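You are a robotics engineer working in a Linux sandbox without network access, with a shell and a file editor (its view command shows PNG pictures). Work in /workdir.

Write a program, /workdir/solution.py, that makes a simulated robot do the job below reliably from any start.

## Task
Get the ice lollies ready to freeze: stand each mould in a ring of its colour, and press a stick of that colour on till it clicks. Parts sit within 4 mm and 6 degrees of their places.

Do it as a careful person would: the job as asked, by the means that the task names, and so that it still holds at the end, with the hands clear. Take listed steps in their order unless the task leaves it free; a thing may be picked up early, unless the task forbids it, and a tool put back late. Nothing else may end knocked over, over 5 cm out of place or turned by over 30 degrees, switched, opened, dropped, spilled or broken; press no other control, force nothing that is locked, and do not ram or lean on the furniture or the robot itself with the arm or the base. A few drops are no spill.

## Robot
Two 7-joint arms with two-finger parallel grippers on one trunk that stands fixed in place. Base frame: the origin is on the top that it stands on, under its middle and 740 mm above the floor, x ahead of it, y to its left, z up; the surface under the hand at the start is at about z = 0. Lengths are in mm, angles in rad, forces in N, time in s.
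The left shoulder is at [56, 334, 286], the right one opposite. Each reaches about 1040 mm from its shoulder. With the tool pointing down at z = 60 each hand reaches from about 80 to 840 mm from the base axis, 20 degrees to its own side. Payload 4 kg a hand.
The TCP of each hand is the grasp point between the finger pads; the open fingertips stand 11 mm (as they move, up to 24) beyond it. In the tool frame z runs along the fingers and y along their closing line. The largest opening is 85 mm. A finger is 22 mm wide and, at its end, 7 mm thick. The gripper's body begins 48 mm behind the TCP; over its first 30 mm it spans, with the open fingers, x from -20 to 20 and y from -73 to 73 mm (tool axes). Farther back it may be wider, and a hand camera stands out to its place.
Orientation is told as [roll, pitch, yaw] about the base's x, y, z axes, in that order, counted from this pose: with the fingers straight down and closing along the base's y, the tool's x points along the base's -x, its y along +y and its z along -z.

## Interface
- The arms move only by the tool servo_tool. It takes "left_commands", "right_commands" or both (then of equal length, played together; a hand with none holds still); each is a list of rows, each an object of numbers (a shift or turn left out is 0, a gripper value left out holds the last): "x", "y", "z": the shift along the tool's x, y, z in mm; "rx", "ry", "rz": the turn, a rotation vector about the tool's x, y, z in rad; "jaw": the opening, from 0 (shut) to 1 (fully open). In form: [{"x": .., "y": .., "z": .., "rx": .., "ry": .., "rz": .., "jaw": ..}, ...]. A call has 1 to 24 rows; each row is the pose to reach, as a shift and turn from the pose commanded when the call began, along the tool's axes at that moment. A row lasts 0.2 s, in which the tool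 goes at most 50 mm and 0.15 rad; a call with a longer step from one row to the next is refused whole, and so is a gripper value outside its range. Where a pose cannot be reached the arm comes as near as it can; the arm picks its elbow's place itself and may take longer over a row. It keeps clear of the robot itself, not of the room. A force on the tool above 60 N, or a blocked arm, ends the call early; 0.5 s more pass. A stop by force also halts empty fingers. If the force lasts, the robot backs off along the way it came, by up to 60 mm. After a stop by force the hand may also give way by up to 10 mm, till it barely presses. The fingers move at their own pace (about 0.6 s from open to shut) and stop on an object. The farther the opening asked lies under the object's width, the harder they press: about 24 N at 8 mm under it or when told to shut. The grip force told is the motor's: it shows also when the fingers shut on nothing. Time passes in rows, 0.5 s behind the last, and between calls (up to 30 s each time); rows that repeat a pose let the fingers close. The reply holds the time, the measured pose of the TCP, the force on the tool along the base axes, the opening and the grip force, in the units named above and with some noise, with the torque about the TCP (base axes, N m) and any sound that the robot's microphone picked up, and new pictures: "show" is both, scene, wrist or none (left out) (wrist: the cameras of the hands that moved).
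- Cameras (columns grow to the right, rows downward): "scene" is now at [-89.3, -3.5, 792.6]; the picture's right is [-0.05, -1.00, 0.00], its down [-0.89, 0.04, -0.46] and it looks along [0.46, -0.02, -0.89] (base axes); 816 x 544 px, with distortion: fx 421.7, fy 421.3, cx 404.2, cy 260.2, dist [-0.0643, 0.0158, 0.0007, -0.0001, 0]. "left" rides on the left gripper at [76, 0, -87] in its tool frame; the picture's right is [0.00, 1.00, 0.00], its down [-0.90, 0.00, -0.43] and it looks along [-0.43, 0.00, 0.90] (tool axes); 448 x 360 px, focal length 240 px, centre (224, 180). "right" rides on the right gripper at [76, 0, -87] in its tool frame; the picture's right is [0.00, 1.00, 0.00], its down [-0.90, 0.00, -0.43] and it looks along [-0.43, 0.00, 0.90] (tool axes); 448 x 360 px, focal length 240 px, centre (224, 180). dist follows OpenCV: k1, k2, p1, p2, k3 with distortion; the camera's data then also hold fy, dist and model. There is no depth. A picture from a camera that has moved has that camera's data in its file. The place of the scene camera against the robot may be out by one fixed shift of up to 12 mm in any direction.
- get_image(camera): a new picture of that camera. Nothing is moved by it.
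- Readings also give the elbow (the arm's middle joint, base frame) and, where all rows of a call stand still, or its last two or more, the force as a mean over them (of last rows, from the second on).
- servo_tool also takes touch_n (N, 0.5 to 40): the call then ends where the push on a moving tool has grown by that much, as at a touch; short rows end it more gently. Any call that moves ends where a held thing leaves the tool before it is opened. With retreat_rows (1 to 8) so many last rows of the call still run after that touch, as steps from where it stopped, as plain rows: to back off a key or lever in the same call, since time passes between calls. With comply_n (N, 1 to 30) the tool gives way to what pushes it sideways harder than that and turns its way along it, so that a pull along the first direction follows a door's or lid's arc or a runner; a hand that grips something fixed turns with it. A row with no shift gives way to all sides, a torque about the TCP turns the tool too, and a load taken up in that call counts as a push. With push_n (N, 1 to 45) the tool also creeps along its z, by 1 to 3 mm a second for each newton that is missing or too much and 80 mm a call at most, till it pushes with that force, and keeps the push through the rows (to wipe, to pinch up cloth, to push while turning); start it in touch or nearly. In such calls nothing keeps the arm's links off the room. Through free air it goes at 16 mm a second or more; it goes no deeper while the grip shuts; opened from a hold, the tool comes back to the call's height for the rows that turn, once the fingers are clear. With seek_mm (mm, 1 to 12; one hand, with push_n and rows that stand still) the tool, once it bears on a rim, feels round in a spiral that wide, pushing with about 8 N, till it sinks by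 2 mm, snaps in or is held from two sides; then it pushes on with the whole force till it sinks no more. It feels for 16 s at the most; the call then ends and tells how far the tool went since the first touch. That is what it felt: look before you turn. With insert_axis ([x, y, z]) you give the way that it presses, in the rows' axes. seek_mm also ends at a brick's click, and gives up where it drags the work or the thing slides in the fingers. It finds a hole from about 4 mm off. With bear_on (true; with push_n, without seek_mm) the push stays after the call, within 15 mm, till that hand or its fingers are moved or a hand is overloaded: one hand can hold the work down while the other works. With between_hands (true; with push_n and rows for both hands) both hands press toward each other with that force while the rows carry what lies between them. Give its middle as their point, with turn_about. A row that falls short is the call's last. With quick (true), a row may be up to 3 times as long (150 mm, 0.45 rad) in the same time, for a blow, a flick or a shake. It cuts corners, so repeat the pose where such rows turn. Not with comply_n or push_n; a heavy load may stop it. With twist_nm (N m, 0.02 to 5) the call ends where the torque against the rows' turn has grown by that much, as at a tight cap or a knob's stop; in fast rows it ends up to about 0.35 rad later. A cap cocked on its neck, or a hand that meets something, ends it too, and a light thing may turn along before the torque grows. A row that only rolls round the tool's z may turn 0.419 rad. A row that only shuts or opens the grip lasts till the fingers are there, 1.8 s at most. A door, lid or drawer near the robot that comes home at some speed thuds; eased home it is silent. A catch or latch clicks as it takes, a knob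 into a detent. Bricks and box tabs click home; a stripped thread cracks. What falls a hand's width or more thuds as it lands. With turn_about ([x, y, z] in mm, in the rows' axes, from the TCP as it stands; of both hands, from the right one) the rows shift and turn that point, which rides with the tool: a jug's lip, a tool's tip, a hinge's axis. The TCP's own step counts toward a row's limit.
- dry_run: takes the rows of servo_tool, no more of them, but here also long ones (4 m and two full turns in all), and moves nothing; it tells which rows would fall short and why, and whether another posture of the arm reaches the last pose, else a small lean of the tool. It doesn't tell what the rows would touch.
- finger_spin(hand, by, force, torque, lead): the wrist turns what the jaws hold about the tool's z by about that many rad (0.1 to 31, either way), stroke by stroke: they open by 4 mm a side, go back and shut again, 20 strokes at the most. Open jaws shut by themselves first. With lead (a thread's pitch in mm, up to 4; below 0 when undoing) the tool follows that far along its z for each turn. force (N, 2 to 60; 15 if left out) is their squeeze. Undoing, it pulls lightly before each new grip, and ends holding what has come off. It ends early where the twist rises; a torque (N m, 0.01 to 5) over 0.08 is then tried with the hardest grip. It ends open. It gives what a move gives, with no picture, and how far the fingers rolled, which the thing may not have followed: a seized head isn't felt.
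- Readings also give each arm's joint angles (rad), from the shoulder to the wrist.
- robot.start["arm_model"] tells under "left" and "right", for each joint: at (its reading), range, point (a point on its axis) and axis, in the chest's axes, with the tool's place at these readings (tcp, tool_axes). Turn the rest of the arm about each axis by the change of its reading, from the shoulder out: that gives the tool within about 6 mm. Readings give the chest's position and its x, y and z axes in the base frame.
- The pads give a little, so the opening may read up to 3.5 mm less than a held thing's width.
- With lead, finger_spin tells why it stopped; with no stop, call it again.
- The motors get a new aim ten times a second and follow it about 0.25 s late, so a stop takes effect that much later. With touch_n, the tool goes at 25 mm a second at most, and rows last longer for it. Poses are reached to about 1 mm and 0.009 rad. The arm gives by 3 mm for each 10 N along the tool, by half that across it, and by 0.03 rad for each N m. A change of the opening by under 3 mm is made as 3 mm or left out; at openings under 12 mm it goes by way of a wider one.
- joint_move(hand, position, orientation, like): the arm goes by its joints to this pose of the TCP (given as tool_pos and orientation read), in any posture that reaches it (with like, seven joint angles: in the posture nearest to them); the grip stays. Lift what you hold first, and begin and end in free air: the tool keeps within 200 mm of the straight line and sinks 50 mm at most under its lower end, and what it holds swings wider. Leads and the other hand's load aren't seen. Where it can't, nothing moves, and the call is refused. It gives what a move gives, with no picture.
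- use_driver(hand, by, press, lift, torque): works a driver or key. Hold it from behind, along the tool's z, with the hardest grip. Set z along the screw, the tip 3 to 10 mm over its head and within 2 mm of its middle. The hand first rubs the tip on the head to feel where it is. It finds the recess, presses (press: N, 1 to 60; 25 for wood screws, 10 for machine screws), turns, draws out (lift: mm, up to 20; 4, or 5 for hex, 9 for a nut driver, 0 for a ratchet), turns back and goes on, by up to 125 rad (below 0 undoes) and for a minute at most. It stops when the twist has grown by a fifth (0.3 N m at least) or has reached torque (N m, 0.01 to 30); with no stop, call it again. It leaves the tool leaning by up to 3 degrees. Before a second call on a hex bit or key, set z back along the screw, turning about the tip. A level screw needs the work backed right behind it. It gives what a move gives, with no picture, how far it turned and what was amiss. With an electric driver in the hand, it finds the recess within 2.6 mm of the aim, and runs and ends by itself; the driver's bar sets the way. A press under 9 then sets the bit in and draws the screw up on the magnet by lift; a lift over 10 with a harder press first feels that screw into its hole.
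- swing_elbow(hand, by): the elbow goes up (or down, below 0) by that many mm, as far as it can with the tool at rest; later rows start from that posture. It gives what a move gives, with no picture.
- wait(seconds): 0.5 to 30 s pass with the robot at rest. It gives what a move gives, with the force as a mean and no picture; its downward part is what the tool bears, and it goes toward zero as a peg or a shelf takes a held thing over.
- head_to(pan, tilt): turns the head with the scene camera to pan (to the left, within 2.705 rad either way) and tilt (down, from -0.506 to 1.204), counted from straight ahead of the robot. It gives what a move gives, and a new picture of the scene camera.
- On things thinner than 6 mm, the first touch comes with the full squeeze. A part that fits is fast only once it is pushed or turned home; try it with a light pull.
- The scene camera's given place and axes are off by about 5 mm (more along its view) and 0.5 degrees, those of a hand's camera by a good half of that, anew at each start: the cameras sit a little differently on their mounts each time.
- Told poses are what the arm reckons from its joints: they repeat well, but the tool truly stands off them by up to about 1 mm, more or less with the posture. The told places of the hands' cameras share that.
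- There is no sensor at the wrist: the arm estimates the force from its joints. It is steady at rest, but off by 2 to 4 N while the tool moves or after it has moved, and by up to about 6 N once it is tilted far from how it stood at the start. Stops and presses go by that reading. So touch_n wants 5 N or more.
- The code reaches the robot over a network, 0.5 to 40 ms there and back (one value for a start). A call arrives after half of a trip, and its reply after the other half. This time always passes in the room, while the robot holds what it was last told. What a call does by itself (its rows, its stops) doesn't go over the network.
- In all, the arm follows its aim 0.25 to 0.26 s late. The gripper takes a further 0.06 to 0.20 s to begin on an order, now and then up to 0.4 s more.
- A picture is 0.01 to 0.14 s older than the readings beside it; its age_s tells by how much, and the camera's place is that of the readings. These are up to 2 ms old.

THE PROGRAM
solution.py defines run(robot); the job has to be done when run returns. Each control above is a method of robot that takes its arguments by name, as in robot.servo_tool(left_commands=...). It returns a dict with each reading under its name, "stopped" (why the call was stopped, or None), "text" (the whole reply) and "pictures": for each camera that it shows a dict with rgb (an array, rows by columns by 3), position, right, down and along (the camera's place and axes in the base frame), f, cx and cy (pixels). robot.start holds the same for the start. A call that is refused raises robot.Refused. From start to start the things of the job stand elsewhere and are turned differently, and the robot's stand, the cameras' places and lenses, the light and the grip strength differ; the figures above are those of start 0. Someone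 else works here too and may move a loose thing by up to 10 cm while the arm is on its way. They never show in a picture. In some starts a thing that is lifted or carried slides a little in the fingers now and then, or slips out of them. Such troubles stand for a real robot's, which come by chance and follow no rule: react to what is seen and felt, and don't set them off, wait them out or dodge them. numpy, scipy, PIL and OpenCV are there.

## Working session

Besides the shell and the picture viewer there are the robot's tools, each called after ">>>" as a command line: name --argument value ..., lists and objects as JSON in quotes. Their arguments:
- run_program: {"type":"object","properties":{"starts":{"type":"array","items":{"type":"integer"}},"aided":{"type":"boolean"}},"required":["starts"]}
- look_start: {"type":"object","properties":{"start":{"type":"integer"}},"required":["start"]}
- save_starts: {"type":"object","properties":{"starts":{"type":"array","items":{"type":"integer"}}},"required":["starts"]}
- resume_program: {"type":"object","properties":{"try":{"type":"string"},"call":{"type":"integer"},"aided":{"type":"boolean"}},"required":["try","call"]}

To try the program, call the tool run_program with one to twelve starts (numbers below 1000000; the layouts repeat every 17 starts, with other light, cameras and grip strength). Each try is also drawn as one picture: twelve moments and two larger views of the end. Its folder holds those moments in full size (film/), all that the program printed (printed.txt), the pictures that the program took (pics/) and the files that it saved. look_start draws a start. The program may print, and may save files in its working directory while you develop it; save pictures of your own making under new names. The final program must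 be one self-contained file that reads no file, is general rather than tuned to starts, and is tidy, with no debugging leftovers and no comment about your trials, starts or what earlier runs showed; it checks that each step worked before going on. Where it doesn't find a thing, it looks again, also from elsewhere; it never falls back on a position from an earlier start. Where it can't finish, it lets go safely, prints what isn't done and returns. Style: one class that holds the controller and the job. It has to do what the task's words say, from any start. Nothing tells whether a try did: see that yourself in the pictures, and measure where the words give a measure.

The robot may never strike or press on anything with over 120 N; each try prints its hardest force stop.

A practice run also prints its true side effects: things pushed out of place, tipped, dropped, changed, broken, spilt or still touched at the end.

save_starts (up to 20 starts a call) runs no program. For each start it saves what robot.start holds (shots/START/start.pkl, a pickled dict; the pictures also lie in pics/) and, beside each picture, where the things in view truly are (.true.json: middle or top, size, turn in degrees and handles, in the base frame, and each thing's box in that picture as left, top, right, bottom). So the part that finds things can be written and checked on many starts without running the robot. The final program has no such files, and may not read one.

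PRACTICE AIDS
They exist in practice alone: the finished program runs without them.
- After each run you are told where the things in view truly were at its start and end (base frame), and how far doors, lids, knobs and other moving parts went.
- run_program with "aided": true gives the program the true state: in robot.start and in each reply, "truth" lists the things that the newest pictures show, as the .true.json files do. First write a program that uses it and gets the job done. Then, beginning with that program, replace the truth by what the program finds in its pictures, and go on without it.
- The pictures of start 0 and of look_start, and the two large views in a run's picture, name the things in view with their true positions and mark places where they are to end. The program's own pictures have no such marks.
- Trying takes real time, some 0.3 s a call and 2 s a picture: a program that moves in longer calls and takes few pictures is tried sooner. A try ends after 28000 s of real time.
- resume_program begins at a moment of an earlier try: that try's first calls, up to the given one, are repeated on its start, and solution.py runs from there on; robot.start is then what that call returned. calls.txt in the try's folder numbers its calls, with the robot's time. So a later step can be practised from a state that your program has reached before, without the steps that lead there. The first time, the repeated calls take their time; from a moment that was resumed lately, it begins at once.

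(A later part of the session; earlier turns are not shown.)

>>> run_program --starts '[122,123,124,125,126,127,128,129]' --aided true

```text
start 122: the program ran to its end; ended at 931 s after 537 calls; force stops 0; side effects: lo mould2 was dropped, not set down; picture: runs/019_start122/film.png
truly, at the start (base frame, mm): lolly stand middle [300.0, 50.0, 25.0], turned -90.0 degrees; green lolly mould middle [416.0, 151.0, 40.0], turned 91.0 degrees; purple lolly mould middle [154.0, 334.0, 40.0], turned -30.0 degrees; orange lolly mould middle [238.0, 357.0, 40.0], turned -178.0 degrees; orange lolly mould middle [154.0, 137.0, 40.0], turned -119.0 degrees; green lolly mould middle [424.0, 229.0, 40.0], turned -44.0 degrees; purple lolly mould middle [352.0, 288.0, 40.0], turned 25.0 degrees; green lolly stick middle [433.0, -81.0, 23.0], turned -112.0 degrees; purple lolly stick middle [531.0, -152.0, 23.0], turned -143.0 degrees; orange lolly stick middle [253.0, -151.0, 56.0], turned -88.0 degrees; orange lolly stick middle [101.0, -157.0, 23.0], turned -142.0 degrees; green lolly stick middle [473.0, -346.0, 23.0], turned -149.0 degrees; purple lolly stick middle [256.0, -215.0, 56.0], turned -88.0 degrees; stick holder middle [291.0, -214.0, 30.0], turned -88.0 degrees; leaflet middle [607.0, 134.0, 133.0], turned -84.0 degrees
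truly, at the end (base frame, mm): lolly stand middle [300.0, 50.0, 25.0], turned -90.0 degrees; green lolly mould middle [264.0, 120.0, 45.0], turned 74.0 degrees; purple lolly mould middle [266.0, 50.0, 45.0], turned -47.0 degrees; orange lolly mould middle [266.0, -20.0, 45.0], turned 90.0 degrees; orange lolly mould middle [335.0, 119.0, 45.0], turned -164.0 degrees; green lolly mould middle [335.0, 51.0, 45.0], turned -74.0 degrees; purple lolly mould middle [336.0, -19.0, 45.0], turned -20.0 degrees; green lolly stick middle [264.0, 120.0, 74.0], turned -134.0 degrees; purple lolly stick middle [266.0, 50.0, 74.0], turned 13.0 degrees; orange lolly stick middle [266.0, -20.0, 74.0], turned -73.0 degrees; orange lolly stick middle [335.0, 119.0, 74.0], turned 62.0 degrees; green lolly stick middle [335.0, 51.0, 74.0], turned -178.0 degrees; purple lolly stick middle [336.0, -19.0, 74.0], turned -73.0 degrees
END t 931 calls 537 pics 136 real 951 cpu 142

start 123: the program ran to its end; ended at 873 s after 494 calls; force stops 0; side effects: none; picture: runs/019_start123/film.png
truly, at the start (base frame, mm): lolly stand middle [439.0, 132.0, 25.0], turned -175.0 degrees; green lolly mould middle [356.0, 446.0, 40.0], turned -32.0 degrees; purple lolly mould middle [435.0, 276.0, 40.0], turned -43.0 degrees; orange lolly mould middle [192.0, 140.0, 40.0], turned -37.0 degrees; orange lolly mould middle [243.0, 481.0, 40.0], turned -172.0 degrees; green lolly mould middle [335.0, 330.0, 40.0], turned -48.0 degrees; purple lolly mould middle [250.0, 354.0, 40.0], turned -62.0 degrees; green lolly stick middle [386.0, -347.0, 23.0], turned 174.0 degrees; purple lolly stick middle [467.0, -57.0, 23.0], turned -123.0 degrees; orange lolly stick middle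 [220.0, -104.0, 23.0], turned -37.0 degrees; orange lolly stick middle [144.0, 41.0, 23.0], turned 19.0 degrees; green lolly stick middle [124.0, -220.0, 23.0], turned -40.0 degrees; purple lolly stick middle [305.0, -170.0, 56.0], turned -90.0 degrees; stick holder middle [340.0, -170.0, 30.0], turned -90.0 degrees; leaflet middle [681.0, 171.0, 133.0], turned -93.0 degrees
truly, at the end (base frame, mm): lolly stand middle [439.0, 132.0, 25.0], turned -175.0 degrees; green lolly mould middle [506.0, 174.0, 45.0], turned -78.0 degrees; purple lolly mould middle [437.0, 166.0, 45.0], turned -59.0 degrees; orange lolly mould middle [367.0, 160.0, 45.0], turned -178.0 degrees; orange lolly mould middle [513.0, 104.0, 45.0], turned 132.0 degrees; green lolly mould middle [443.0, 96.0, 45.0], turned -78.0 degrees; purple lolly mould middle [372.0, 91.0, 45.0], turned -74.0 degrees; green lolly stick middle [506.0, 174.0, 74.0], turned -77.0 degrees; purple lolly stick middle [437.0, 166.0, 74.0], turned -97.0 degrees; orange lolly stick middle [513.0, 104.0, 74.0], turned -120.0 degrees; orange lolly stick middle [367.0, 160.0, 74.0], turned -114.0 degrees; green lolly stick middle [443.0, 96.0, 74.0], turned -105.0 degrees; purple lolly stick middle [372.0, 91.0, 74.0], turned -60.0 degrees
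END t 873 calls 494 pics 133 real 891 cpu 157

start 124: the program ran to its end; ended at 741 s after 444 calls; force stops 0; side effects: none; picture: runs/019_start124/film.png
truly, at the start (base frame, mm): lolly stand middle [451.0, -28.0, 25.0], turned 161.0 degrees; green lolly mould middle [525.0, 348.0, 40.0], turned -107.0 degrees; purple lolly mould middle [190.0, 399.0, 40.0], turned 91.0 degrees; orange lolly mould middle [451.0, 173.0, 40.0], turned 58.0 degrees; orange lolly mould middle [317.0, 170.0, 40.0], turned -123.0 degrees; green lolly mould middle [397.0, 311.0, 40.0], turned 162.0 degrees; purple lolly mould middle [288.0, 311.0, 40.0], turned -42.0 degrees; green lolly stick middle [214.0, -146.0, 23.0], turned 121.0 degrees; purple lolly stick middle [346.0, -460.0, 23.0], turned 179.0 degrees; orange lolly stick middle [175.0, -260.0, 23.0], turned -171.0 degrees; orange lolly stick middle [495.0, -340.0, 23.0], turned -176.0 degrees; green lolly stick middle [150.0, -358.0, 23.0], turned -91.0 degrees; purple lolly stick middle [215.0, 4.0, 23.0], turned 39.0 degrees; stick holder middle [340.0, -270.0, 30.0], turned -90.0 degrees; leaflet middle [711.0, 30.0, 133.0], turned -89.0 degrees
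truly, at the end (base frame, mm): lolly stand middle [451.0, -28.0, 25.0], turned 161.0 degrees; green lolly mould middle [529.0, -18.0, 45.0], turned -152.0 degrees; purple lolly mould middle [463.0, 4.0, 45.0], turned 76.0 degrees; orange lolly mould middle [398.0, 29.0, 45.0], turned 38.0 degrees; orange lolly mould middle [507.0, -84.0, 45.0], turned -137.0 degrees; green lolly mould middle [440.0, -61.0, 45.0], turned 119.0 degrees; purple lolly mould middle [373.0, -37.0, 45.0], turned -87.0 degrees; green lolly stick middle [529.0, -18.0, 74.0], turned -4.0 degrees; purple lolly stick middle [373.0, -37.0, 74.0], turned 122.0 degrees; orange lolly stick middle [398.0, 29.0, 74.0], turned -134.0 degrees; orange lolly stick middle [507.0, -84.0, 74.0], turned -76.0 degrees; green lolly stick middle [440.0, -61.0, 74.0], turned -164.0 degrees; purple lolly stick middle [463.0, 4.0, 74.0], turned 174.0 degrees
END t 741 calls 444 pics 115 real 764 cpu 106

start 125: the program ran to its end; ended at 843 s after 469 calls; force stops 0; side effects: none; picture: runs/019_start125/film.png
truly, at the start (base frame, mm): lolly stand middle [220.0, 128.0, 25.0], turned -102.0 degrees; green lolly mould middle [488.0, 417.0, 40.0], turned 88.0 degrees; purple lolly mould middle [213.0, 342.0, 40.0], turned 103.0 degrees; orange lolly mould middle [450.0, 208.0, 40.0], turned -32.0 degrees; orange lolly mould middle [409.0, 489.0, 40.0], turned 70.0 degrees; green lolly mould middle [354.0, 317.0, 40.0], turned 150.0 degrees; purple lolly mould middle [416.0, 332.0, 40.0], turned 88.0 degrees; green lolly stick middle [185.0, -69.0, 23.0], turned -148.0 degrees; purple lolly stick middle [434.0, 50.0, 23.0], turned 16.0 degrees; orange lolly stick middle [305.0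, -141.0, 56.0], turned -90.0 degrees; orange lolly stick middle [172.0, -258.0, 23.0], turned -133.0 degrees; green lolly stick middle [492.0, -39.0, 23.0], turned 174.0 degrees; purple lolly stick middle [511.0, -269.0, 23.0], turned 74.0 degrees; stick holder middle [340.0, -205.0, 30.0], turned -90.0 degrees; leaflet middle [660.0, 43.0, 133.0], turned -90.0 degrees
truly, at the end (base frame, mm): lolly stand middle [220.0, 128.0, 25.0], turned -102.0 degrees; green lolly mould middle [200.0, 204.0, 45.0], turned 163.0 degrees; purple lolly mould middle [186.0, 134.0, 45.0], turned 118.0 degrees; orange lolly mould middle [267.0, 189.0, 45.0], turned -33.0 degrees; orange lolly mould middle [173.0, 66.0, 45.0], turned -112.0 degrees; green lolly mould middle [254.0, 122.0, 45.0], turned 105.0 degrees; purple lolly mould middle [240.0, 52.0, 45.0], turned 27.0 degrees; green lolly stick middle [200.0, 204.0, 74.0], turned -85.0 degrees; purple lolly stick middle [240.0, 52.0, 74.0], turned 29.0 degrees; orange lolly stick middle [173.0, 66.0, 74.0], turned 164.0 degrees; orange lolly stick middle [268.0, 189.0, 74.0], turned 50.0 degrees; green lolly stick middle [492.0, -39.0, 23.0], turned 174.0 degrees; purple lolly stick middle [210.0, 134.0, 68.0], turned -146.0 degrees
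Not done: one green mould has no stick clicked on
Not done: one purple mould has no stick clicked on
END t 842 calls 469 pics 135 real 845 cpu 144

start 126: the program ran to its end; ended at 1017 s after 550 calls; force stops 0; side effects: lo mould1 was dropped, not set down; picture: runs/019_start126/film.png
truly, at the start (base frame, mm): lolly stand middle [435.0, -167.0, 25.0], turned 174.0 degrees; green lolly mould middle [209.0, -216.0, 40.0], turned 35.0 degrees; purple lolly mould middle [371.0, 10.0, 40.0], turned 123.0 degrees; orange lolly mould middle [155.0, -110.0, 40.0], turned -4.0 degrees; orange lolly mould middle [482.0, 232.0, 40.0], turned 34.0 degrees; green lolly mould middle [238.0, 84.0, 40.0], turned 150.0 degrees; purple lolly mould middle [497.0, 46.0, 40.0], turned -172.0 degrees; purple lolly stick middle [517.0, -484.0, 23.0], turned -21.0 degrees; orange lolly stick middle [115.0, -205.0, 23.0], turned -100.0 degrees; orange lolly stick middle [308.0, -336.0, 23.0], turned 159.0 degrees; purple lolly stick middle [470.0, -342.0, 23.0], turned -161.0 degrees; stick holder middle [340.0, -470.0, 30.0], turned -90.0 degrees; leaflet middle [666.0, -163.0, 133.0], turned -90.0 degrees
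truly, at the end (base frame, mm): lolly stand middle [435.0, -167.0, 25.0], turned 174.0 degrees; green lolly mould middle [508.0, -138.0, 45.0], turned 65.0 degrees; purple lolly mould middle [362.0, -194.0, 45.0], turned -180.0 degrees; orange lolly mould middle [369.0, -126.0, 45.0], turned 43.0 degrees; orange lolly mould middle [502.0, -209.0, 45.0], turned 79.0 degrees; green lolly mould middle [432.0, -201.0, 45.0], turned 107.0 degrees; purple lolly mould middle [438.0, -132.0, 45.0], turned 175.0 degrees; green lolly stick middle [432.0, -201.0, 74.0], turned 105.0 degrees; purple lolly stick middle [362.0, -194.0, 74.0], turned -88.0 degrees; orange lolly stick middle [502.0, -209.0, 74.0], turned 150.0 degrees; orange lolly stick middle [369.0, -126.0, 74.0], turned -166.0 degrees; green lolly stick middle [508.0, -138.0, 74.0], turned 135.0 degrees; purple lolly stick middle [438.0, -132.0, 74.0], turned 92.0 degrees; stick holder middle [340.0, -470.0, 30.0], turned -90.0 degrees
END t 1017 calls 550 pics 144 real 1064 cpu 209

start 127: the program ran to its end; ended at 1037 s after 585 calls; force stops 0; side effects: none; picture: runs/019_start127/film.png
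truly, at the start (base frame, mm): lolly stand middle [208.0, -19.0, 25.0], turned -80.0 degrees; green lolly mould middle [324.0, 147.0, 40.0], turned 148.0 degrees; purple lolly mould middle [457.0, 288.0, 40.0], turned 59.0 degrees; orange lolly mould middle [393.0, 8.0, 40.0], turned 44.0 degrees; orange lolly mould middle [218.0, 341.0, 40.0], turned 70.0 degrees; green lolly mould middle [292.0, 221.0, 40.0], turned -29.0 degrees; purple lolly mould middle [220.0, 432.0, 40.0], turned 80.0 degrees; green lolly stick middle [173.0, -215.0, 23.0], turned 94.0 degrees; purple lolly stick middle [375.0, -270.0, 56.0], turned -90.0 degrees; orange lolly stick middle [491.0, -221.0, 23.0], turned -162.0 degrees; orange lolly stick middle [199.0, -374.0, 23.0], turned -93.0 degrees; green lolly stick middle [375.0, -104.0, 23.0], turned -22.0 degrees; purple lolly stick middle [503.0, -437.0, 23.0], turned -45.0 degrees; leaflet middle [651.0, 89.0, 133.0], turned -90.0 degrees; stick holder middle [340.0, -270.0, 30.0], turned -90.0 degrees
truly, at the end (base frame, mm): lolly stand middle [208.0, -19.0, 25.0], turned -80.0 degrees; green lolly mould middle [242.0, -12.0, 45.0], turned 119.0 degrees; purple lolly mould middle [175.0, -24.0, 45.0], turned 42.0 degrees; orange lolly mould middle [185.0, -93.0, 45.0], turned 1.0 degrees; orange lolly mould middle [231.0, 56.0, 45.0], turned 87.0 degrees; green lolly mould middle [163.0, 43.0, 45.0], turned -30.0 degrees; purple lolly mould middle [255.0, -83.0, 45.0], turned 110.0 degrees; green lolly stick middle [162.0, 44.0, 74.0], turned 14.0 degrees; purple lolly stick middle [255.0, -83.0, 74.0], turned -90.0 degrees; orange lolly stick middle [185.0, -93.0, 74.0], turned 30.0 degrees; orange lolly stick middle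 [231.0, 56.0, 74.0], turned 44.0 degrees; green lolly stick middle [242.0, -12.0, 74.0], turned 31.0 degrees; purple lolly stick middle [175.0, -24.0, 74.0], turned 8.0 degrees
END t 1037 calls 585 pics 157 real 1031 cpu 173

start 128: the program ran to its end; ended at 1969 s after 1041 calls; force stops 0; side effects: none; picture: runs/019_start128/film.png
truly, at the start (base frame, mm): lolly stand middle [366.0, -29.0, 25.0], turned -83.0 degrees; green lolly mould middle [89.0, 215.0, 40.0], turned -126.0 degrees; purple lolly mould middle [177.0, 121.0, 40.0], turned 29.0 degrees; orange lolly mould middle [246.0, 287.0, 40.0], turned -133.0 degrees; orange lolly mould middle [400.0, 198.0, 40.0], turned -115.0 degrees; green lolly mould middle [158.0, 388.0, 40.0], turned 2.0 degrees; purple lolly mould middle [444.0, 297.0, 40.0], turned 148.0 degrees; green lolly stick middle [467.0, -250.0, 23.0], turned 119.0 degrees; purple lolly stick middle [195.0, -138.0, 23.0], turned 44.0 degrees; orange lolly stick middle [305.0, -206.0, 56.0], turned -90.0 degrees; orange lolly stick middle [228.0, -264.0, 23.0], turned 138.0 degrees; green lolly stick middle [201.0, -25.0, 23.0], turned -58.0 degrees; purple lolly stick middle [161.0, -387.0, 23.0], turned -88.0 degrees; stick holder middle [340.0, -270.0, 30.0], turned -90.0 degrees; leaflet middle [671.0, 21.0, 133.0], turned -100.0 degrees
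truly, at the end (base frame, mm): lolly stand middle [366.0, -29.0, 25.0], turned -83.0 degrees; green lolly mould middle [322.0, 37.0, 45.0], turned -35.0 degrees; purple lolly mould middle [409.0, -94.0, 45.0], turned -15.0 degrees; orange lolly mould middle [275.0, 22.0, 17.0], turned -12.0 degrees; orange lolly mould middle [392.0, 45.0, 45.0], turned -130.0 degrees; green lolly mould middle [400.0, -23.0, 45.0], turned 45.0 degrees; purple lolly mould middle [331.0, -32.0, 45.0], turned 101.0 degrees; green lolly stick middle [400.0, -23.0, 74.0], turned 135.0 degrees; purple lolly stick middle [331.0, -32.0, 74.0], turned 109.0 degrees; orange lolly stick middle [392.0, 45.0, 74.0], turned -38.0 degrees; orange lolly stick middle [228.0, -264.0, 23.0], turned 138.0 degrees; green lolly stick middle [322.0, 37.0, 74.0], turned -35.0 degrees; purple lolly stick middle [409.0, -94.0, 74.0], turned -179.0 degrees
Not done: one orange ring has no mould
END t 1969 calls 1041 pics 251 real 1663 cpu 269

start 129: the program ran to its end; ended at 794 s after 482 calls; force stops 0; side effects: none; picture: runs/019_start129/film.png
truly, at the start (base frame, mm): lolly stand middle [343.0, -217.0, 25.0], turned 88.0 degrees; green lolly mould middle [369.0, 143.0, 40.0], turned -137.0 degrees; purple lolly mould middle [332.0, 211.0, 40.0], turned 70.0 degrees; orange lolly mould middle [407.0, 225.0, 40.0], turned -96.0 degrees; orange lolly mould middle [278.0, -11.0, 40.0], turned -92.0 degrees; green lolly mould middle [173.0, 115.0, 40.0], turned -76.0 degrees; purple lolly mould middle [463.0, 104.0, 40.0], turned -147.0 degrees; purple lolly stick middle [375.0, -470.0, 56.0], turned -90.0 degrees; orange lolly stick middle [470.0, -196.0, 23.0],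 turned 29.0 degrees; orange lolly stick middle [467.0, -520.0, 23.0], turned -168.0 degrees; green lolly stick middle [221.0, -340.0, 23.0], turned -92.0 degrees; purple lolly stick middle [202.0, -128.0, 23.0], turned 169.0 degrees; leaflet middle [642.0, -243.0, 133.0], turned -89.0 degrees; stick holder middle [340.0, -470.0, 30.0], turned -90.0 degrees
truly, at the end (base frame, mm): lolly stand middle [343.0, -217.0, 25.0], turned 88.0 degrees; green lolly mould middle [309.0, -216.0, 45.0], turned 178.0 degrees; purple lolly mould middle [378.0, -219.0, 45.0], turned 71.0 degrees; orange lolly mould middle [381.0, -149.0, 45.0], turned -141.0 degrees; orange lolly mould middle [305.0, -286.0, 45.0], turned 149.0 degrees; green lolly mould middle [376.0, -287.0, 45.0], turned 116.0 degrees; purple lolly mould middle [312.0, -146.0, 45.0], turned -178.0 degrees; green lolly stick middle [376.0, -287.0, 74.0], turned -53.0 degrees; purple lolly stick middle [312.0, -146.0, 74.0], turned -11.0 degrees; orange lolly stick middle [305.0, -286.0, 74.0], turned -33.0 degrees; orange lolly stick middle [381.0, -149.0, 74.0], turned -60.0 degrees; green lolly stick middle [309.0, -216.0, 74.0], turned 163.0 degrees; purple lolly stick middle [378.0, -219.0, 74.0], turned 176.0 degrees; stick holder middle [340.0, -470.0, 30.0], turned -90.0 degrees
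END t 794 calls 482 pics 121 real 820 cpu 110
```

```bash
cd /workdir; ls; ls runs | tail -12; cat dev/brief.sh dev/full.sh; cat dev/harness.py
```

```text
dev
pics
runs
shots
solution.py
src
start0
018_start118
018_start119
018_start120
018_start121
019_start122
019_start123
019_start124
019_start125
019_start126
019_start127
019_start128
019_start129
#!/bin/bash
# brief.sh rundir... : troubles only
for d in "$@"; do echo "##### $d"; grep -E "^[a-z_]+: |^Not done|^END|Traceback|Error|left the tool|thud|NEW|GONE|MOVED|INJECT|seek|TRI|== .*(search|inspect|press|shove)" $d/debug.txt | cut -c1-170; done
#!/bin/bash
# full.sh rundir from to
sed 's/stopped in row \([0-9]*\) (.* hand): the force on the tool changed by as much as was asked.*commanded pose n[a-z ]* /STOP\1 /' $1/debug.txt | awk -v a=$2 -v b=$3 '{if (match($0,/#[0-9]+/)) n=substr($0,RSTART+1,RLENGTH-1)+0; if (n>=a && n<=b) print}' | cut -c1-200


# ======================================================================= debug harness (never in the final file)
import pickle, time, traceback, functools


def _true_pose(t):
    c = np.array(t['centre']); tilt = np.radians(t['tilt']); yaw = np.radians(t['yaw'])
    u = np.array([-np.cos(yaw) * np.sin(tilt), -np.sin(yaw) * np.sin(tilt), np.cos(tilt)])
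    return (c + u * (40 if 'mould' in t['name'] else 11.5)), u


def _f(v, n=1):
    return '[' + ' '.join(('%.' + str(n) + 'f') % x for x in np.ravel(v)) + ']'


INJECT = {}
DROPS = 3


def plan_drops(robot):
    rng = np.random.default_rng(int(robot.start['pictures']['scene']['rgb'].sum()) + 1)
    for n in rng.choice(np.arange(2, 12), DROPS, replace=False):
        INJECT[int(n), 'over'] = [*rng.uniform(-60, 60, 2).round(), 10, round(rng.uniform(-.25, .25), 2)]


class Spy:
    def __init__(s, robot):
        s.robot = robot; s.start = robot.start; s.Refused = robot.Refused; s.n = 0; s.log = []; s.truth = robot.start.get('truth'); s.pics = 0; s.t = 0

    def __getattr__(s, name):
        def call(**k):
            s.n += 1
            try:
                r = getattr(s.robot, name)(**k)
            except s.Refused as e:
                print('    #%d %s REFUSED %s' % (s.n, name, e), k.get('hand'), _f(k.get('position', [])), _f(k.get('like', []), 2)); s.log.append((s.n, name, k, {'refused': str(e), 'pictures': {}})); raise
            if r.get('truth'): s.truth = r['truth']
            s.t = r.get('t', s.t)
            s.log.append((s.n, name, k, {**r, 'pictures': {c: {a: b for a, b in p.items() if a != 'rgb'} for c, p in r.get('pictures', {}).items()}}))
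            extra = [l for l in r['text'].splitlines() if l.startswith(('heard', 'seek', 'note', 'went'))]
            if name == 'get_image':
                s.pics += 1
            elif r.get('stopped') or extra or k.get('touch_n') or k.get('push_n') or any('jaw' in row for h in HANDS for row in k.get(h + '_commands', [])):
                h = k.get('hand') or ('left' if 'left_commands' in k else 'right')
                print('    #%d t%.0f %s %s %s p%s F%s gap %.1f/%.0f %s %s' % (s.n, s.t, name, h[0], {a: b for a, b in k.items() if 'commands' not in a and a not in ('like', 'position', 'orientation', 'hand')},
                      _f(r[h + '_tool_pos']), _f(r[h + '_ft_force']), r[h + '_finger_gap'], r[h + '_grasp_force'], (r.get('stopped') or '')[:110], extra or ''))
            return r
        return call


class Debug(LollyJob):
    def vs(s, thing, p=None):
        T = [t for t in s.robot.truth or [] if t['name'] == thing.colour + ' lolly ' + thing.kind]
        p = thing.p if p is None else p
        if not T: return ''
        c = p - thing.u * (40 if thing.kind == 'mould' else 11.5)
        t = min(T, key=lambda t: np.linalg.norm(c - t['centre']))
        return 'ERR %s %.0fdeg' % (_f(c - t['centre']), np.degrees(np.arccos(np.clip(thing.u[2], -1, 1))) - t['tilt'])

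    def desc(s, t):
        return '%s %s p%s u%s q%.2f g%.1f f%d%s %s' % (t.colour, t.kind, _f(t.p, 0), _f(t.u, 2), getattr(t, 'quality', 0), getattr(t, 'grain', 0), t.failures, ' LEAN' * getattr(t, 'leaning', 0), s.vs(t))

    def piece_vs(s, name, place):
        T = [t for t in s.robot.truth or [] if t['name'].endswith(name)]
        if not T or place is None: return ''
        return '%sERR %s %.1f' % (name, _f(place[:2] - T[0]['centre'][:2]), (np.degrees(place[2]) - T[0]['yaw'] + 90) % 180 - 90)

    def take_view(s, camera):
        v = super().take_view(camera); L = s.load
        s.robot.log[-1][3].update(state={a: b for a, b in s.state.items() if a not in ('pictures', 'truth')}, correction=s.correction[camera].copy(), stand=None if s.stand is None else s.stand.copy(), holder=s.holder, leaflet=s.leaflet, wall=s.wall, ring_colours=s.ring_colours,
                                  things=[{a: b for a, b in vars(t).items() if a != 'view'} for t in s.things], balance=s.balance, covariances=dict(s.covariances))
        if L: s.robot.log[-1][3]['load'] = dict(kind=L.thing.kind, colour=L.thing.colour, p=L.grip.p.copy(), u=L.grip.u.copy(), part=L.grip.part, hand=L.hand, station=L.grip.station, covariance=L.covariance)
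        return v

    def attempt(s, step, *a):
        print('== #%d t%.0f %s' % (s.robot.n, s.robot.t, step.__name__), [x for x in a if isinstance(x, str)] or '')
        return super().attempt(step, *a)

    def fit_mount(s, views, *a):
        ok = super().fit_mount(views, *a); c = s.correction[views[0].camera]
        print('  mount', views[0].camera, ok, _f(c[:3]), _f(c[3:] * 1000), 'stand', _f(s.stand, 2), s.piece_vs('stand', s.stand))
        return ok

    def get_bearings(s):
        super().get_bearings()
        print('  holder', s.holder, s.piece_vs('holder', s.holder), 'leaflet', s.leaflet, 'wall', s.wall, s.ring_colours)
        for t in s.things: print('  ', s.desc(t))

    def look(s, camera):
        before = list(s.things); old = {'stand': s.stand, 'holder': s.holder}
        v = super().look(camera)
        for t in s.things:
            if not any(t is o for o in before) and before: print('  #%d %s NEW' % (s.robot.n, camera), s.desc(t))
        for t in before:
            if not any(t is o for o in s.things): print('  #%d %s GONE' % (s.robot.n, camera), s.desc(t))
        for name, was in old.items():
            now = getattr(s, name)
            if was is not None and np.linalg.norm(now[:2] - was[:2]) > 2: print('  #%d %s %s MOVED %s' % (s.robot.n, camera, name, _f(now - was, 2)), s.piece_vs(name, now))
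        return v

    def sort_out(s, views, spot):
        before = list(s.things); t0 = time.process_time()
        super().sort_out(views, spot)
        print('  #%d sorted %d views at %s in %.1f s' % (s.robot.n, len(views), _f(spot, 0), time.process_time() - t0))
        for t in s.things:
            if not any(t is o for o in before): print('  #%d TRI NEW' % s.robot.n, s.desc(t))
        for t in before:
            if not any(t is o for o in s.things): print('  #%d TRI GONE' % s.robot.n, s.desc(t))

    takes = 0

    def take(s, pick):
        g = pick.grip
        print('  pick', pick.hand, g.part, 'b%.0f gap %.0f roll %.2f cl %.1f cost %.1f' % (np.degrees(np.arctan2(g.u[0], -g.u[2])), pick.gap, pick.R[2, 1], pick.clearance, pick.cost), s.desc(pick.thing))
        super().take(pick)
        s.takes += 1
        s.inject('lifted')

    def shove(s, v):
        print('  shove', v.hand, 'from', _f(v.p), 'to', _f(v.goal), 'cl %.1f' % v.clearance, s.desc(v.thing))
        super().shove(v)

    def inject(s, when):
        how = INJECT.get((s.takes, when))
        if how is not None and s.load:
            del INJECT[s.takes, when]
            hand = s.load.hand; p, R = s.pose(hand); print('  INJECT', when, how)
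            s.move(hand, p + how[:3], s.turn(np.array([how[3], 0, 0])) @ R)
            s.set_jaws(hand, 70.0); s.set_jaws(hand, 28.0 if s.load.thing.kind == 'mould' else 0.0)
            s.check_load()

    def aim(s, visit, p, u, grip, ignore, *a, **k):
        if s.load:
            m = s.seated('mould', visit.ring)
            print('  #%d aim ring %s cost %.1f goal%s seat%s' % (s.robot.n, visit.ring, visit.cost, _f(p), _f(p - s.seat(visit.ring))), s.vs(m, p) if m else '', s.piece_vs('stand', s.stand), 'held', s.vs(s.load.thing))
            s.inject('over')
        else:
            print('  #%d aim' % s.robot.n, s.desc(ignore), s.piece_vs('holder', s.holder))
        return super().aim(visit, p, u, grip, ignore, *a, **k)

    def refit_grip(s, view):
        g = s.load.grip; p0, u0 = g.p.copy(), g.u.copy(); before = s.vs(s.load.thing)
        super().refit_grip(view)
        if np.abs(g.p - p0).max() > 1e-6:
            print('  #%d grip dp%s du %.1fdeg  before %s' % (s.robot.n, _f(g.p - p0), np.degrees(np.arctan2(g.u[0], -g.u[2]) - np.arctan2(u0[0], -u0[2])), before))

    def read_ring(s, view, ring):
        r = super().read_ring(view, ring)
        print('  #%d ring %d reads %s' % (s.robot.n, ring, r[0]))
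        return r


def run(robot):
    spy = Spy(robot); t0 = time.time(); plan_drops(robot)
    with open('debug.txt', 'w') as f, contextlib.redirect_stdout(f):
        try:
            Debug(spy).run()
        except Exception:
            print(traceback.format_exc())
        print('END t %.0f calls %d pics %d real %.0f cpu %.0f' % (spy.t, spy.n, spy.pics, time.time() - t0, time.process_time()))
    print(''.join(l for l in open('debug.txt') if l.startswith(('Not', 'END', 'Trace'))))
    pickle.dump([(0, 'start', {}, {**robot.start, 'pictures': {c: {a: b for a, b in p.items() if a != 'rgb'} for c, p in robot.start['pictures'].items()}})] + spy.log, open('log.pkl', 'wb'))
```

```bash
cd /workdir; dev/brief.sh runs/019_start125 | cut -c1-220 | tail -70
```

```text
##### runs/019_start125
    #96 t166 servo_tool l {} p[408.4 488.8 191.1] F[0.6 0.3 -0.5] gap 27.6/0 stopped in row 4 (left hand): the held thing left the tool; the commanded pose is now the mea
take: the orange mould is not in the fingers
== #96 t166 search 
  #99 scene NEW orange mould p[510 470 20] u[0.97 -0.22 0.10] q0.88 g3.0 f0 ERR [3.1 0.3 -0.8] -1deg
  INJECT over [np.float64(34.0), np.float64(23.0), 10, 0.05]
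    #191 t322 servo_tool r {} p[205.8 90.0 277.9] F[-0.6 0.1 -0.6] gap 70.3/0  ['heard: thud']
deliver: the orange stick is not in the fingers
== #193 t325 inspect 
  #199 right NEW orange stick p[177 -13 22] u[0.06 0.88 -0.48] q0.91 g1.2 f0 ERR [2.3 0.4 1.0] 0deg
  INJECT over [np.float64(-25.0), np.float64(-56.0), 10, -0.2]
    #244 t433 servo_tool r {} p[158.2 74.0 279.5] F[0.0 -0.9 -0.3] gap 70.3/0  ['heard: thud']
deliver: the purple stick is not in the fingers
== #246 t436 inspect 
  #254 TRI NEW purple stick p[172 68 86] u[-0.01 0.00 1.00] q0.89 g0.3 f0 LEAN ERR [0.0 1.0 -0.5] 1deg
  INJECT over [np.float64(6.0), np.float64(42.0), 10, 0.04]
    #268 t473 servo_tool l {} p[192.7 174.3 279.4] F[0.1 -0.6 -1.2] gap 70.3/0  ['heard: thud']
deliver: the purple stick is not in the fingers
== #270 t477 inspect 
  #276 TRI NEW purple stick p[215 125 72] u[0.49 -0.81 0.34] q0.82 g0.4 f0 LEAN ERR [-0.4 0.4 -0.3] -1deg
  #316 left stand MOVED [-2.65 -1.02 -0.00] standERR [-1.9 -0.2] 0.4
== #368 t631 search 
== #380 t652 search 
== #396 t688 search 
== #399 t694 search 
== #409 t713 search 
== #412 t720 search 
== #424 t741 search 
== #427 t747 search 
== #437 t767 search 
== #451 t794 search 
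Not done: one green mould has no stick clicked on
Not done: one purple mould has no stick clicked on
END t 842 calls 469 pics 135 real 845 cpu 144
```

```bash
cd /workdir; dev/brief.sh runs/019_start128 runs/019_start122 runs/019_start126 | cut -c1-200 | head -170; ls runs/019_start125
```

```text
##### runs/019_start128
== #16 t32 search 
  #18 left NEW green mould p[158 388 80] u[-0.00 -0.00 1.00] q0.92 g1.2 f0 ERR [0.0 0.2 0.0] 0deg
  INJECT over [np.float64(5.0), np.float64(-15.0), 10, 0.14]
    #104 t176 servo_tool r {} p[344.2 -119.5 243.3] F[-0.7 0.0 -1.7] gap 70.3/0  ['heard: thud']
deliver: the orange mould is not in the fingers
== #105 t177 inspect 
  #109 right NEW orange mould p[321 -64 99] u[-0.27 0.60 0.75] q0.93 g1.0 f0 LEAN ERR [0.5 -2.2 -3.1] -1deg
  #111 TRI GONE orange mould p[310 -67 93] u[-0.09 0.69 0.72] q0.72 g1.0 f0 LEAN ERR [-17.3 -8.2 -7.2] 2deg
== #111 t188 search 
== #114 t196 search 
== #127 t229 search 
  #129 left NEW orange mould p[314 -63 92] u[-0.35 0.58 0.74] q0.93 g1.1 f0 LEAN ERR [-3.5 -0.0 -9.3] 0deg
  #145 left GONE orange stick p[237 -272 23] u[0.74 -0.67 0.00] q0.68 g1.5 f0 ERR [0.4 -0.2 -0.1] -0deg
  #153 scene NEW orange stick p[237 -274 23] u[0.74 -0.67 -0.01] q0.91 g2.5 f0 ERR [0.7 -1.9 0.1] 0deg
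  INJECT over [np.float64(-56.0), np.float64(55.0), 10, 0.08]
    #168 t297 servo_tool l {} p[278.9 -52.0 252.1] F[2.5 -0.7 -0.1] gap 70.3/0  ['heard: thud']
deliver: the orange mould is not in the fingers
== #169 t298 inspect 
  #171 left NEW orange mould p[269 65 20] u[-0.16 0.98 0.12] q0.70 g1.3 f0 ERR [0.4 3.8 -1.8] -2deg
  #173 right GONE green stick p[195 -15 23] u[-0.53 0.85 -0.00] q0.90 g0.6 f0 ERR [90.8 -40.7 -4.4] -28deg
== #175 t310 search 
search: the right arm did not get to its posture
== #177 t320 search 
  #183 scene NEW green stick p[119 16 22] u[0.84 0.26 -0.47] q0.89 g2.2 f0 ERR [-1.1 -2.7 0.9] -0deg
  INJECT over [np.float64(-13.0), np.float64(1.0), 10, -0.18]
    #221 t394 servo_tool l {} p[379.7 46.8 277.7] F[0.8 -1.2 -0.3] gap 69.6/0  ['heard: thud, thud']
deliver: the orange stick is not in the fingers
== #223 t397 inspect 
  #231 right NEW orange stick p[337 148 22] u[-0.69 -0.56 -0.46] q0.93 g1.5 f0 ERR [-2.4 -2.5 0.7] -1deg
== #429 t735 shove 
shove: the orange mould is not where it was
== #437 t755 shove 
shove: the orange mould is not where it was
== #440 t759 search 
== #453 t786 shove 
shove: the orange mould is not where it was
== #462 t810 shove 
shove: the orange mould is not where it was
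== #466 t816 search 
  #475 scene NEW orange mould p[266 59 20] u[-0.17 0.98 0.11] q0.69 g2.4 f0 ERR [-2.5 -2.0 -1.3] -1deg
== #475 t834 shove 
shove: the orange mould is not where it was
== #484 t857 shove 
shove: the orange mould is not where it was
== #487 t861 search 
== #500 t885 shove 
shove: the orange mould is not where it was
== #510 t912 shove 
shove: the orange mould is not where it was
== #514 t917 search 
  #522 scene NEW orange mould p[266 59 20] u[-0.17 0.98 0.11] q0.71 g2.4 f0 ERR [-2.4 -2.0 -1.3] -1deg
== #522 t935 shove 
shove: the orange mould is not where it was
== #530 t956 shove 
shove: the orange mould is not where it was
== #533 t960 shove 
shove: the orange mould is not where it was
== #536 t964 shove 
shove: the orange mould is not where it was
== #539 t968 search 
  #547 scene NEW orange mould p[266 59 20] u[-0.17 0.98 0.11] q0.70 g2.4 f0 ERR [-2.4 -2.1 -1.2] -1deg
== #547 t986 shove 
shove: the orange mould is not where it was
== #556 t1009 shove 
shove: the orange mould is not where it was
== #559 t1013 shove 
shove: the orange mould is not where it was
== #562 t1018 shove 
shove: the orange mould is not where it was
== #565 t1022 search 
  #572 scene NEW orange mould p[266 59 20] u[-0.17 0.98 0.11] q0.71 g2.4 f0 ERR [-2.4 -2.1 -1.1] -1deg
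== #572 t1038 shove 
shove: the orange mould is not where it was
== #580 t1060 shove 
shove: the orange mould is not where it was
== #584 t1065 shove 
shove: the orange mould is not where it was
== #588 t1070 shove 
shove: the orange mould is not where it was
== #592 t1075 search 
  #599 scene NEW orange mould p[266 59 20] u[-0.17 0.98 0.11] q0.70 g2.4 f0 ERR [-2.4 -2.0 -1.3] -2deg
== #599 t1092 shove 
shove: the orange mould is not where it was
== #608 t1114 shove 
shove: the orange mould is not where it was
== #612 t1119 shove 
shove: the orange mould is not where it was
== #616 t1124 shove 
shove: the orange mould is not where it was
== #620 t1129 search 
  #628 scene NEW orange mould p[266 59 20] u[-0.17 0.98 0.11] q0.70 g2.4 f0 ERR [-2.4 -2.0 -1.2] -1deg
== #628 t1146 shove 
shove: the orange mould is not where it was
== #637 t1168 shove 
shove: the orange mould is not where it was
== #640 t1173 shove 
shove: the orange mould is not where it was
== #643 t1177 shove 
shove: the orange mould is not where it was
== #646 t1181 search 
  #654 scene NEW orange mould p[266 59 20] u[-0.17 0.98 0.11] q0.70 g2.4 f0 ERR [-2.5 -2.2 -1.2] -1deg
== #654 t1198 shove 
shove: the orange mould is not where it was
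== #663 t1221 shove 
shove: the orange mould is not where it was
== #667 t1226 shove 
shove: the orange mould is not where it was
== #671 t1231 shove 
shove: the orange mould is not where it was
== #675 t1236 search 
  #684 scene NEW orange mould p[266 59 20] u[-0.17 0.98 0.11] q0.70 g2.4 f0 ERR [-2.2 -2.0 -1.2] -1deg
== #684 t1254 shove 
shove: the orange mould is not where it was
== #694 t1277 shove 
shove: the orange mould is not where it was
== #697 t1281 shove 
shove: the orange mould is not where it was
== #700 t1285 shove 
shove: the orange mould is not where it was
== #703 t1290 search 
  #711 scene NEW orange mould p[266 59 20] u[-0.17 0.98 0.11] q0.70 g2.4 f0 ERR [-2.4 -2.2 -1.2] -1deg
== #711 t1307 shove 
shove: the orange mould is not where it was
== #721 t1330 shove 
shove: the orange mould is not where it was
== #725 t1335 shove 
shove: the orange mould is not where it was
== #729 t1340 shove 
shove: the orange mould is not where it was
== #733 t1345 search 
  #741 scene NEW orange mould p[266 59 20] u[-0.17 0.98 0.11] q0.69 g2.4 f0 ERR [-2.3 -1.9 -1.2] -1deg
== #741 t1363 shove 
shove: the orange mould is not where it was
== #749 t1386 shove 
shove: the orange mould is not where it was
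== #753 t1391 shove 
shove: the orange mould is not where it was
== #757 t1396 shove 
shove: the orange mould is not where it was
== #761 t1401 search 
  #769 scene NEW orange mould p[266 59 20] u[-0.17 0.98 0.11] q0.70 g2.4 f0 ERR [-2.3 -2.0 -1.2] -1deg
== #769 t1419 shove 
shove: the orange mould is not where it was
== #779 t1443 shove 
shove: the orange mould is not where it was
== #782 t1447 shove 
shove: the orange mould is not where it was
== #785 t1451 shove 
shove: the orange mould is not where it was
== #788 t1455 search 
  #796 scene NEW orange mould p[266 59 20] u[-0.17 0.98 0.11] q0.69 g2.4 f0 ERR [-2.2 -2.0 -1.0] -1deg
== #796 t1473 shove 
shove: the orange mould is not where it was
== #805 t1495 shove 
shove: the orange mould is not where it was
== #808 t1500 shove 
shove: the orange mould is not where it was
== #811 t1504 shove 
shove: the orange mould is not where it was
== #814 t1508 search 
  #822 scene NEW orange mould p[266 59 20] u[-0.17 0.98 0.11] q0.69 g2.4 f0 ERR [-2.3 -2.1 -1.2] -1deg
== #822 t1526 shove 
shove: the orange mould is not where it was
== #830 t1549 shove 
shove: the orange mould is not where it was
== #834 t1554 shove 
shove: the orange mould is not where it was
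== #838 t1558 shove 
shove: the orange mould is not where it was
calls.txt
debug.txt
film
film.png
log.pkl
pics
printed.txt
solution.py
```

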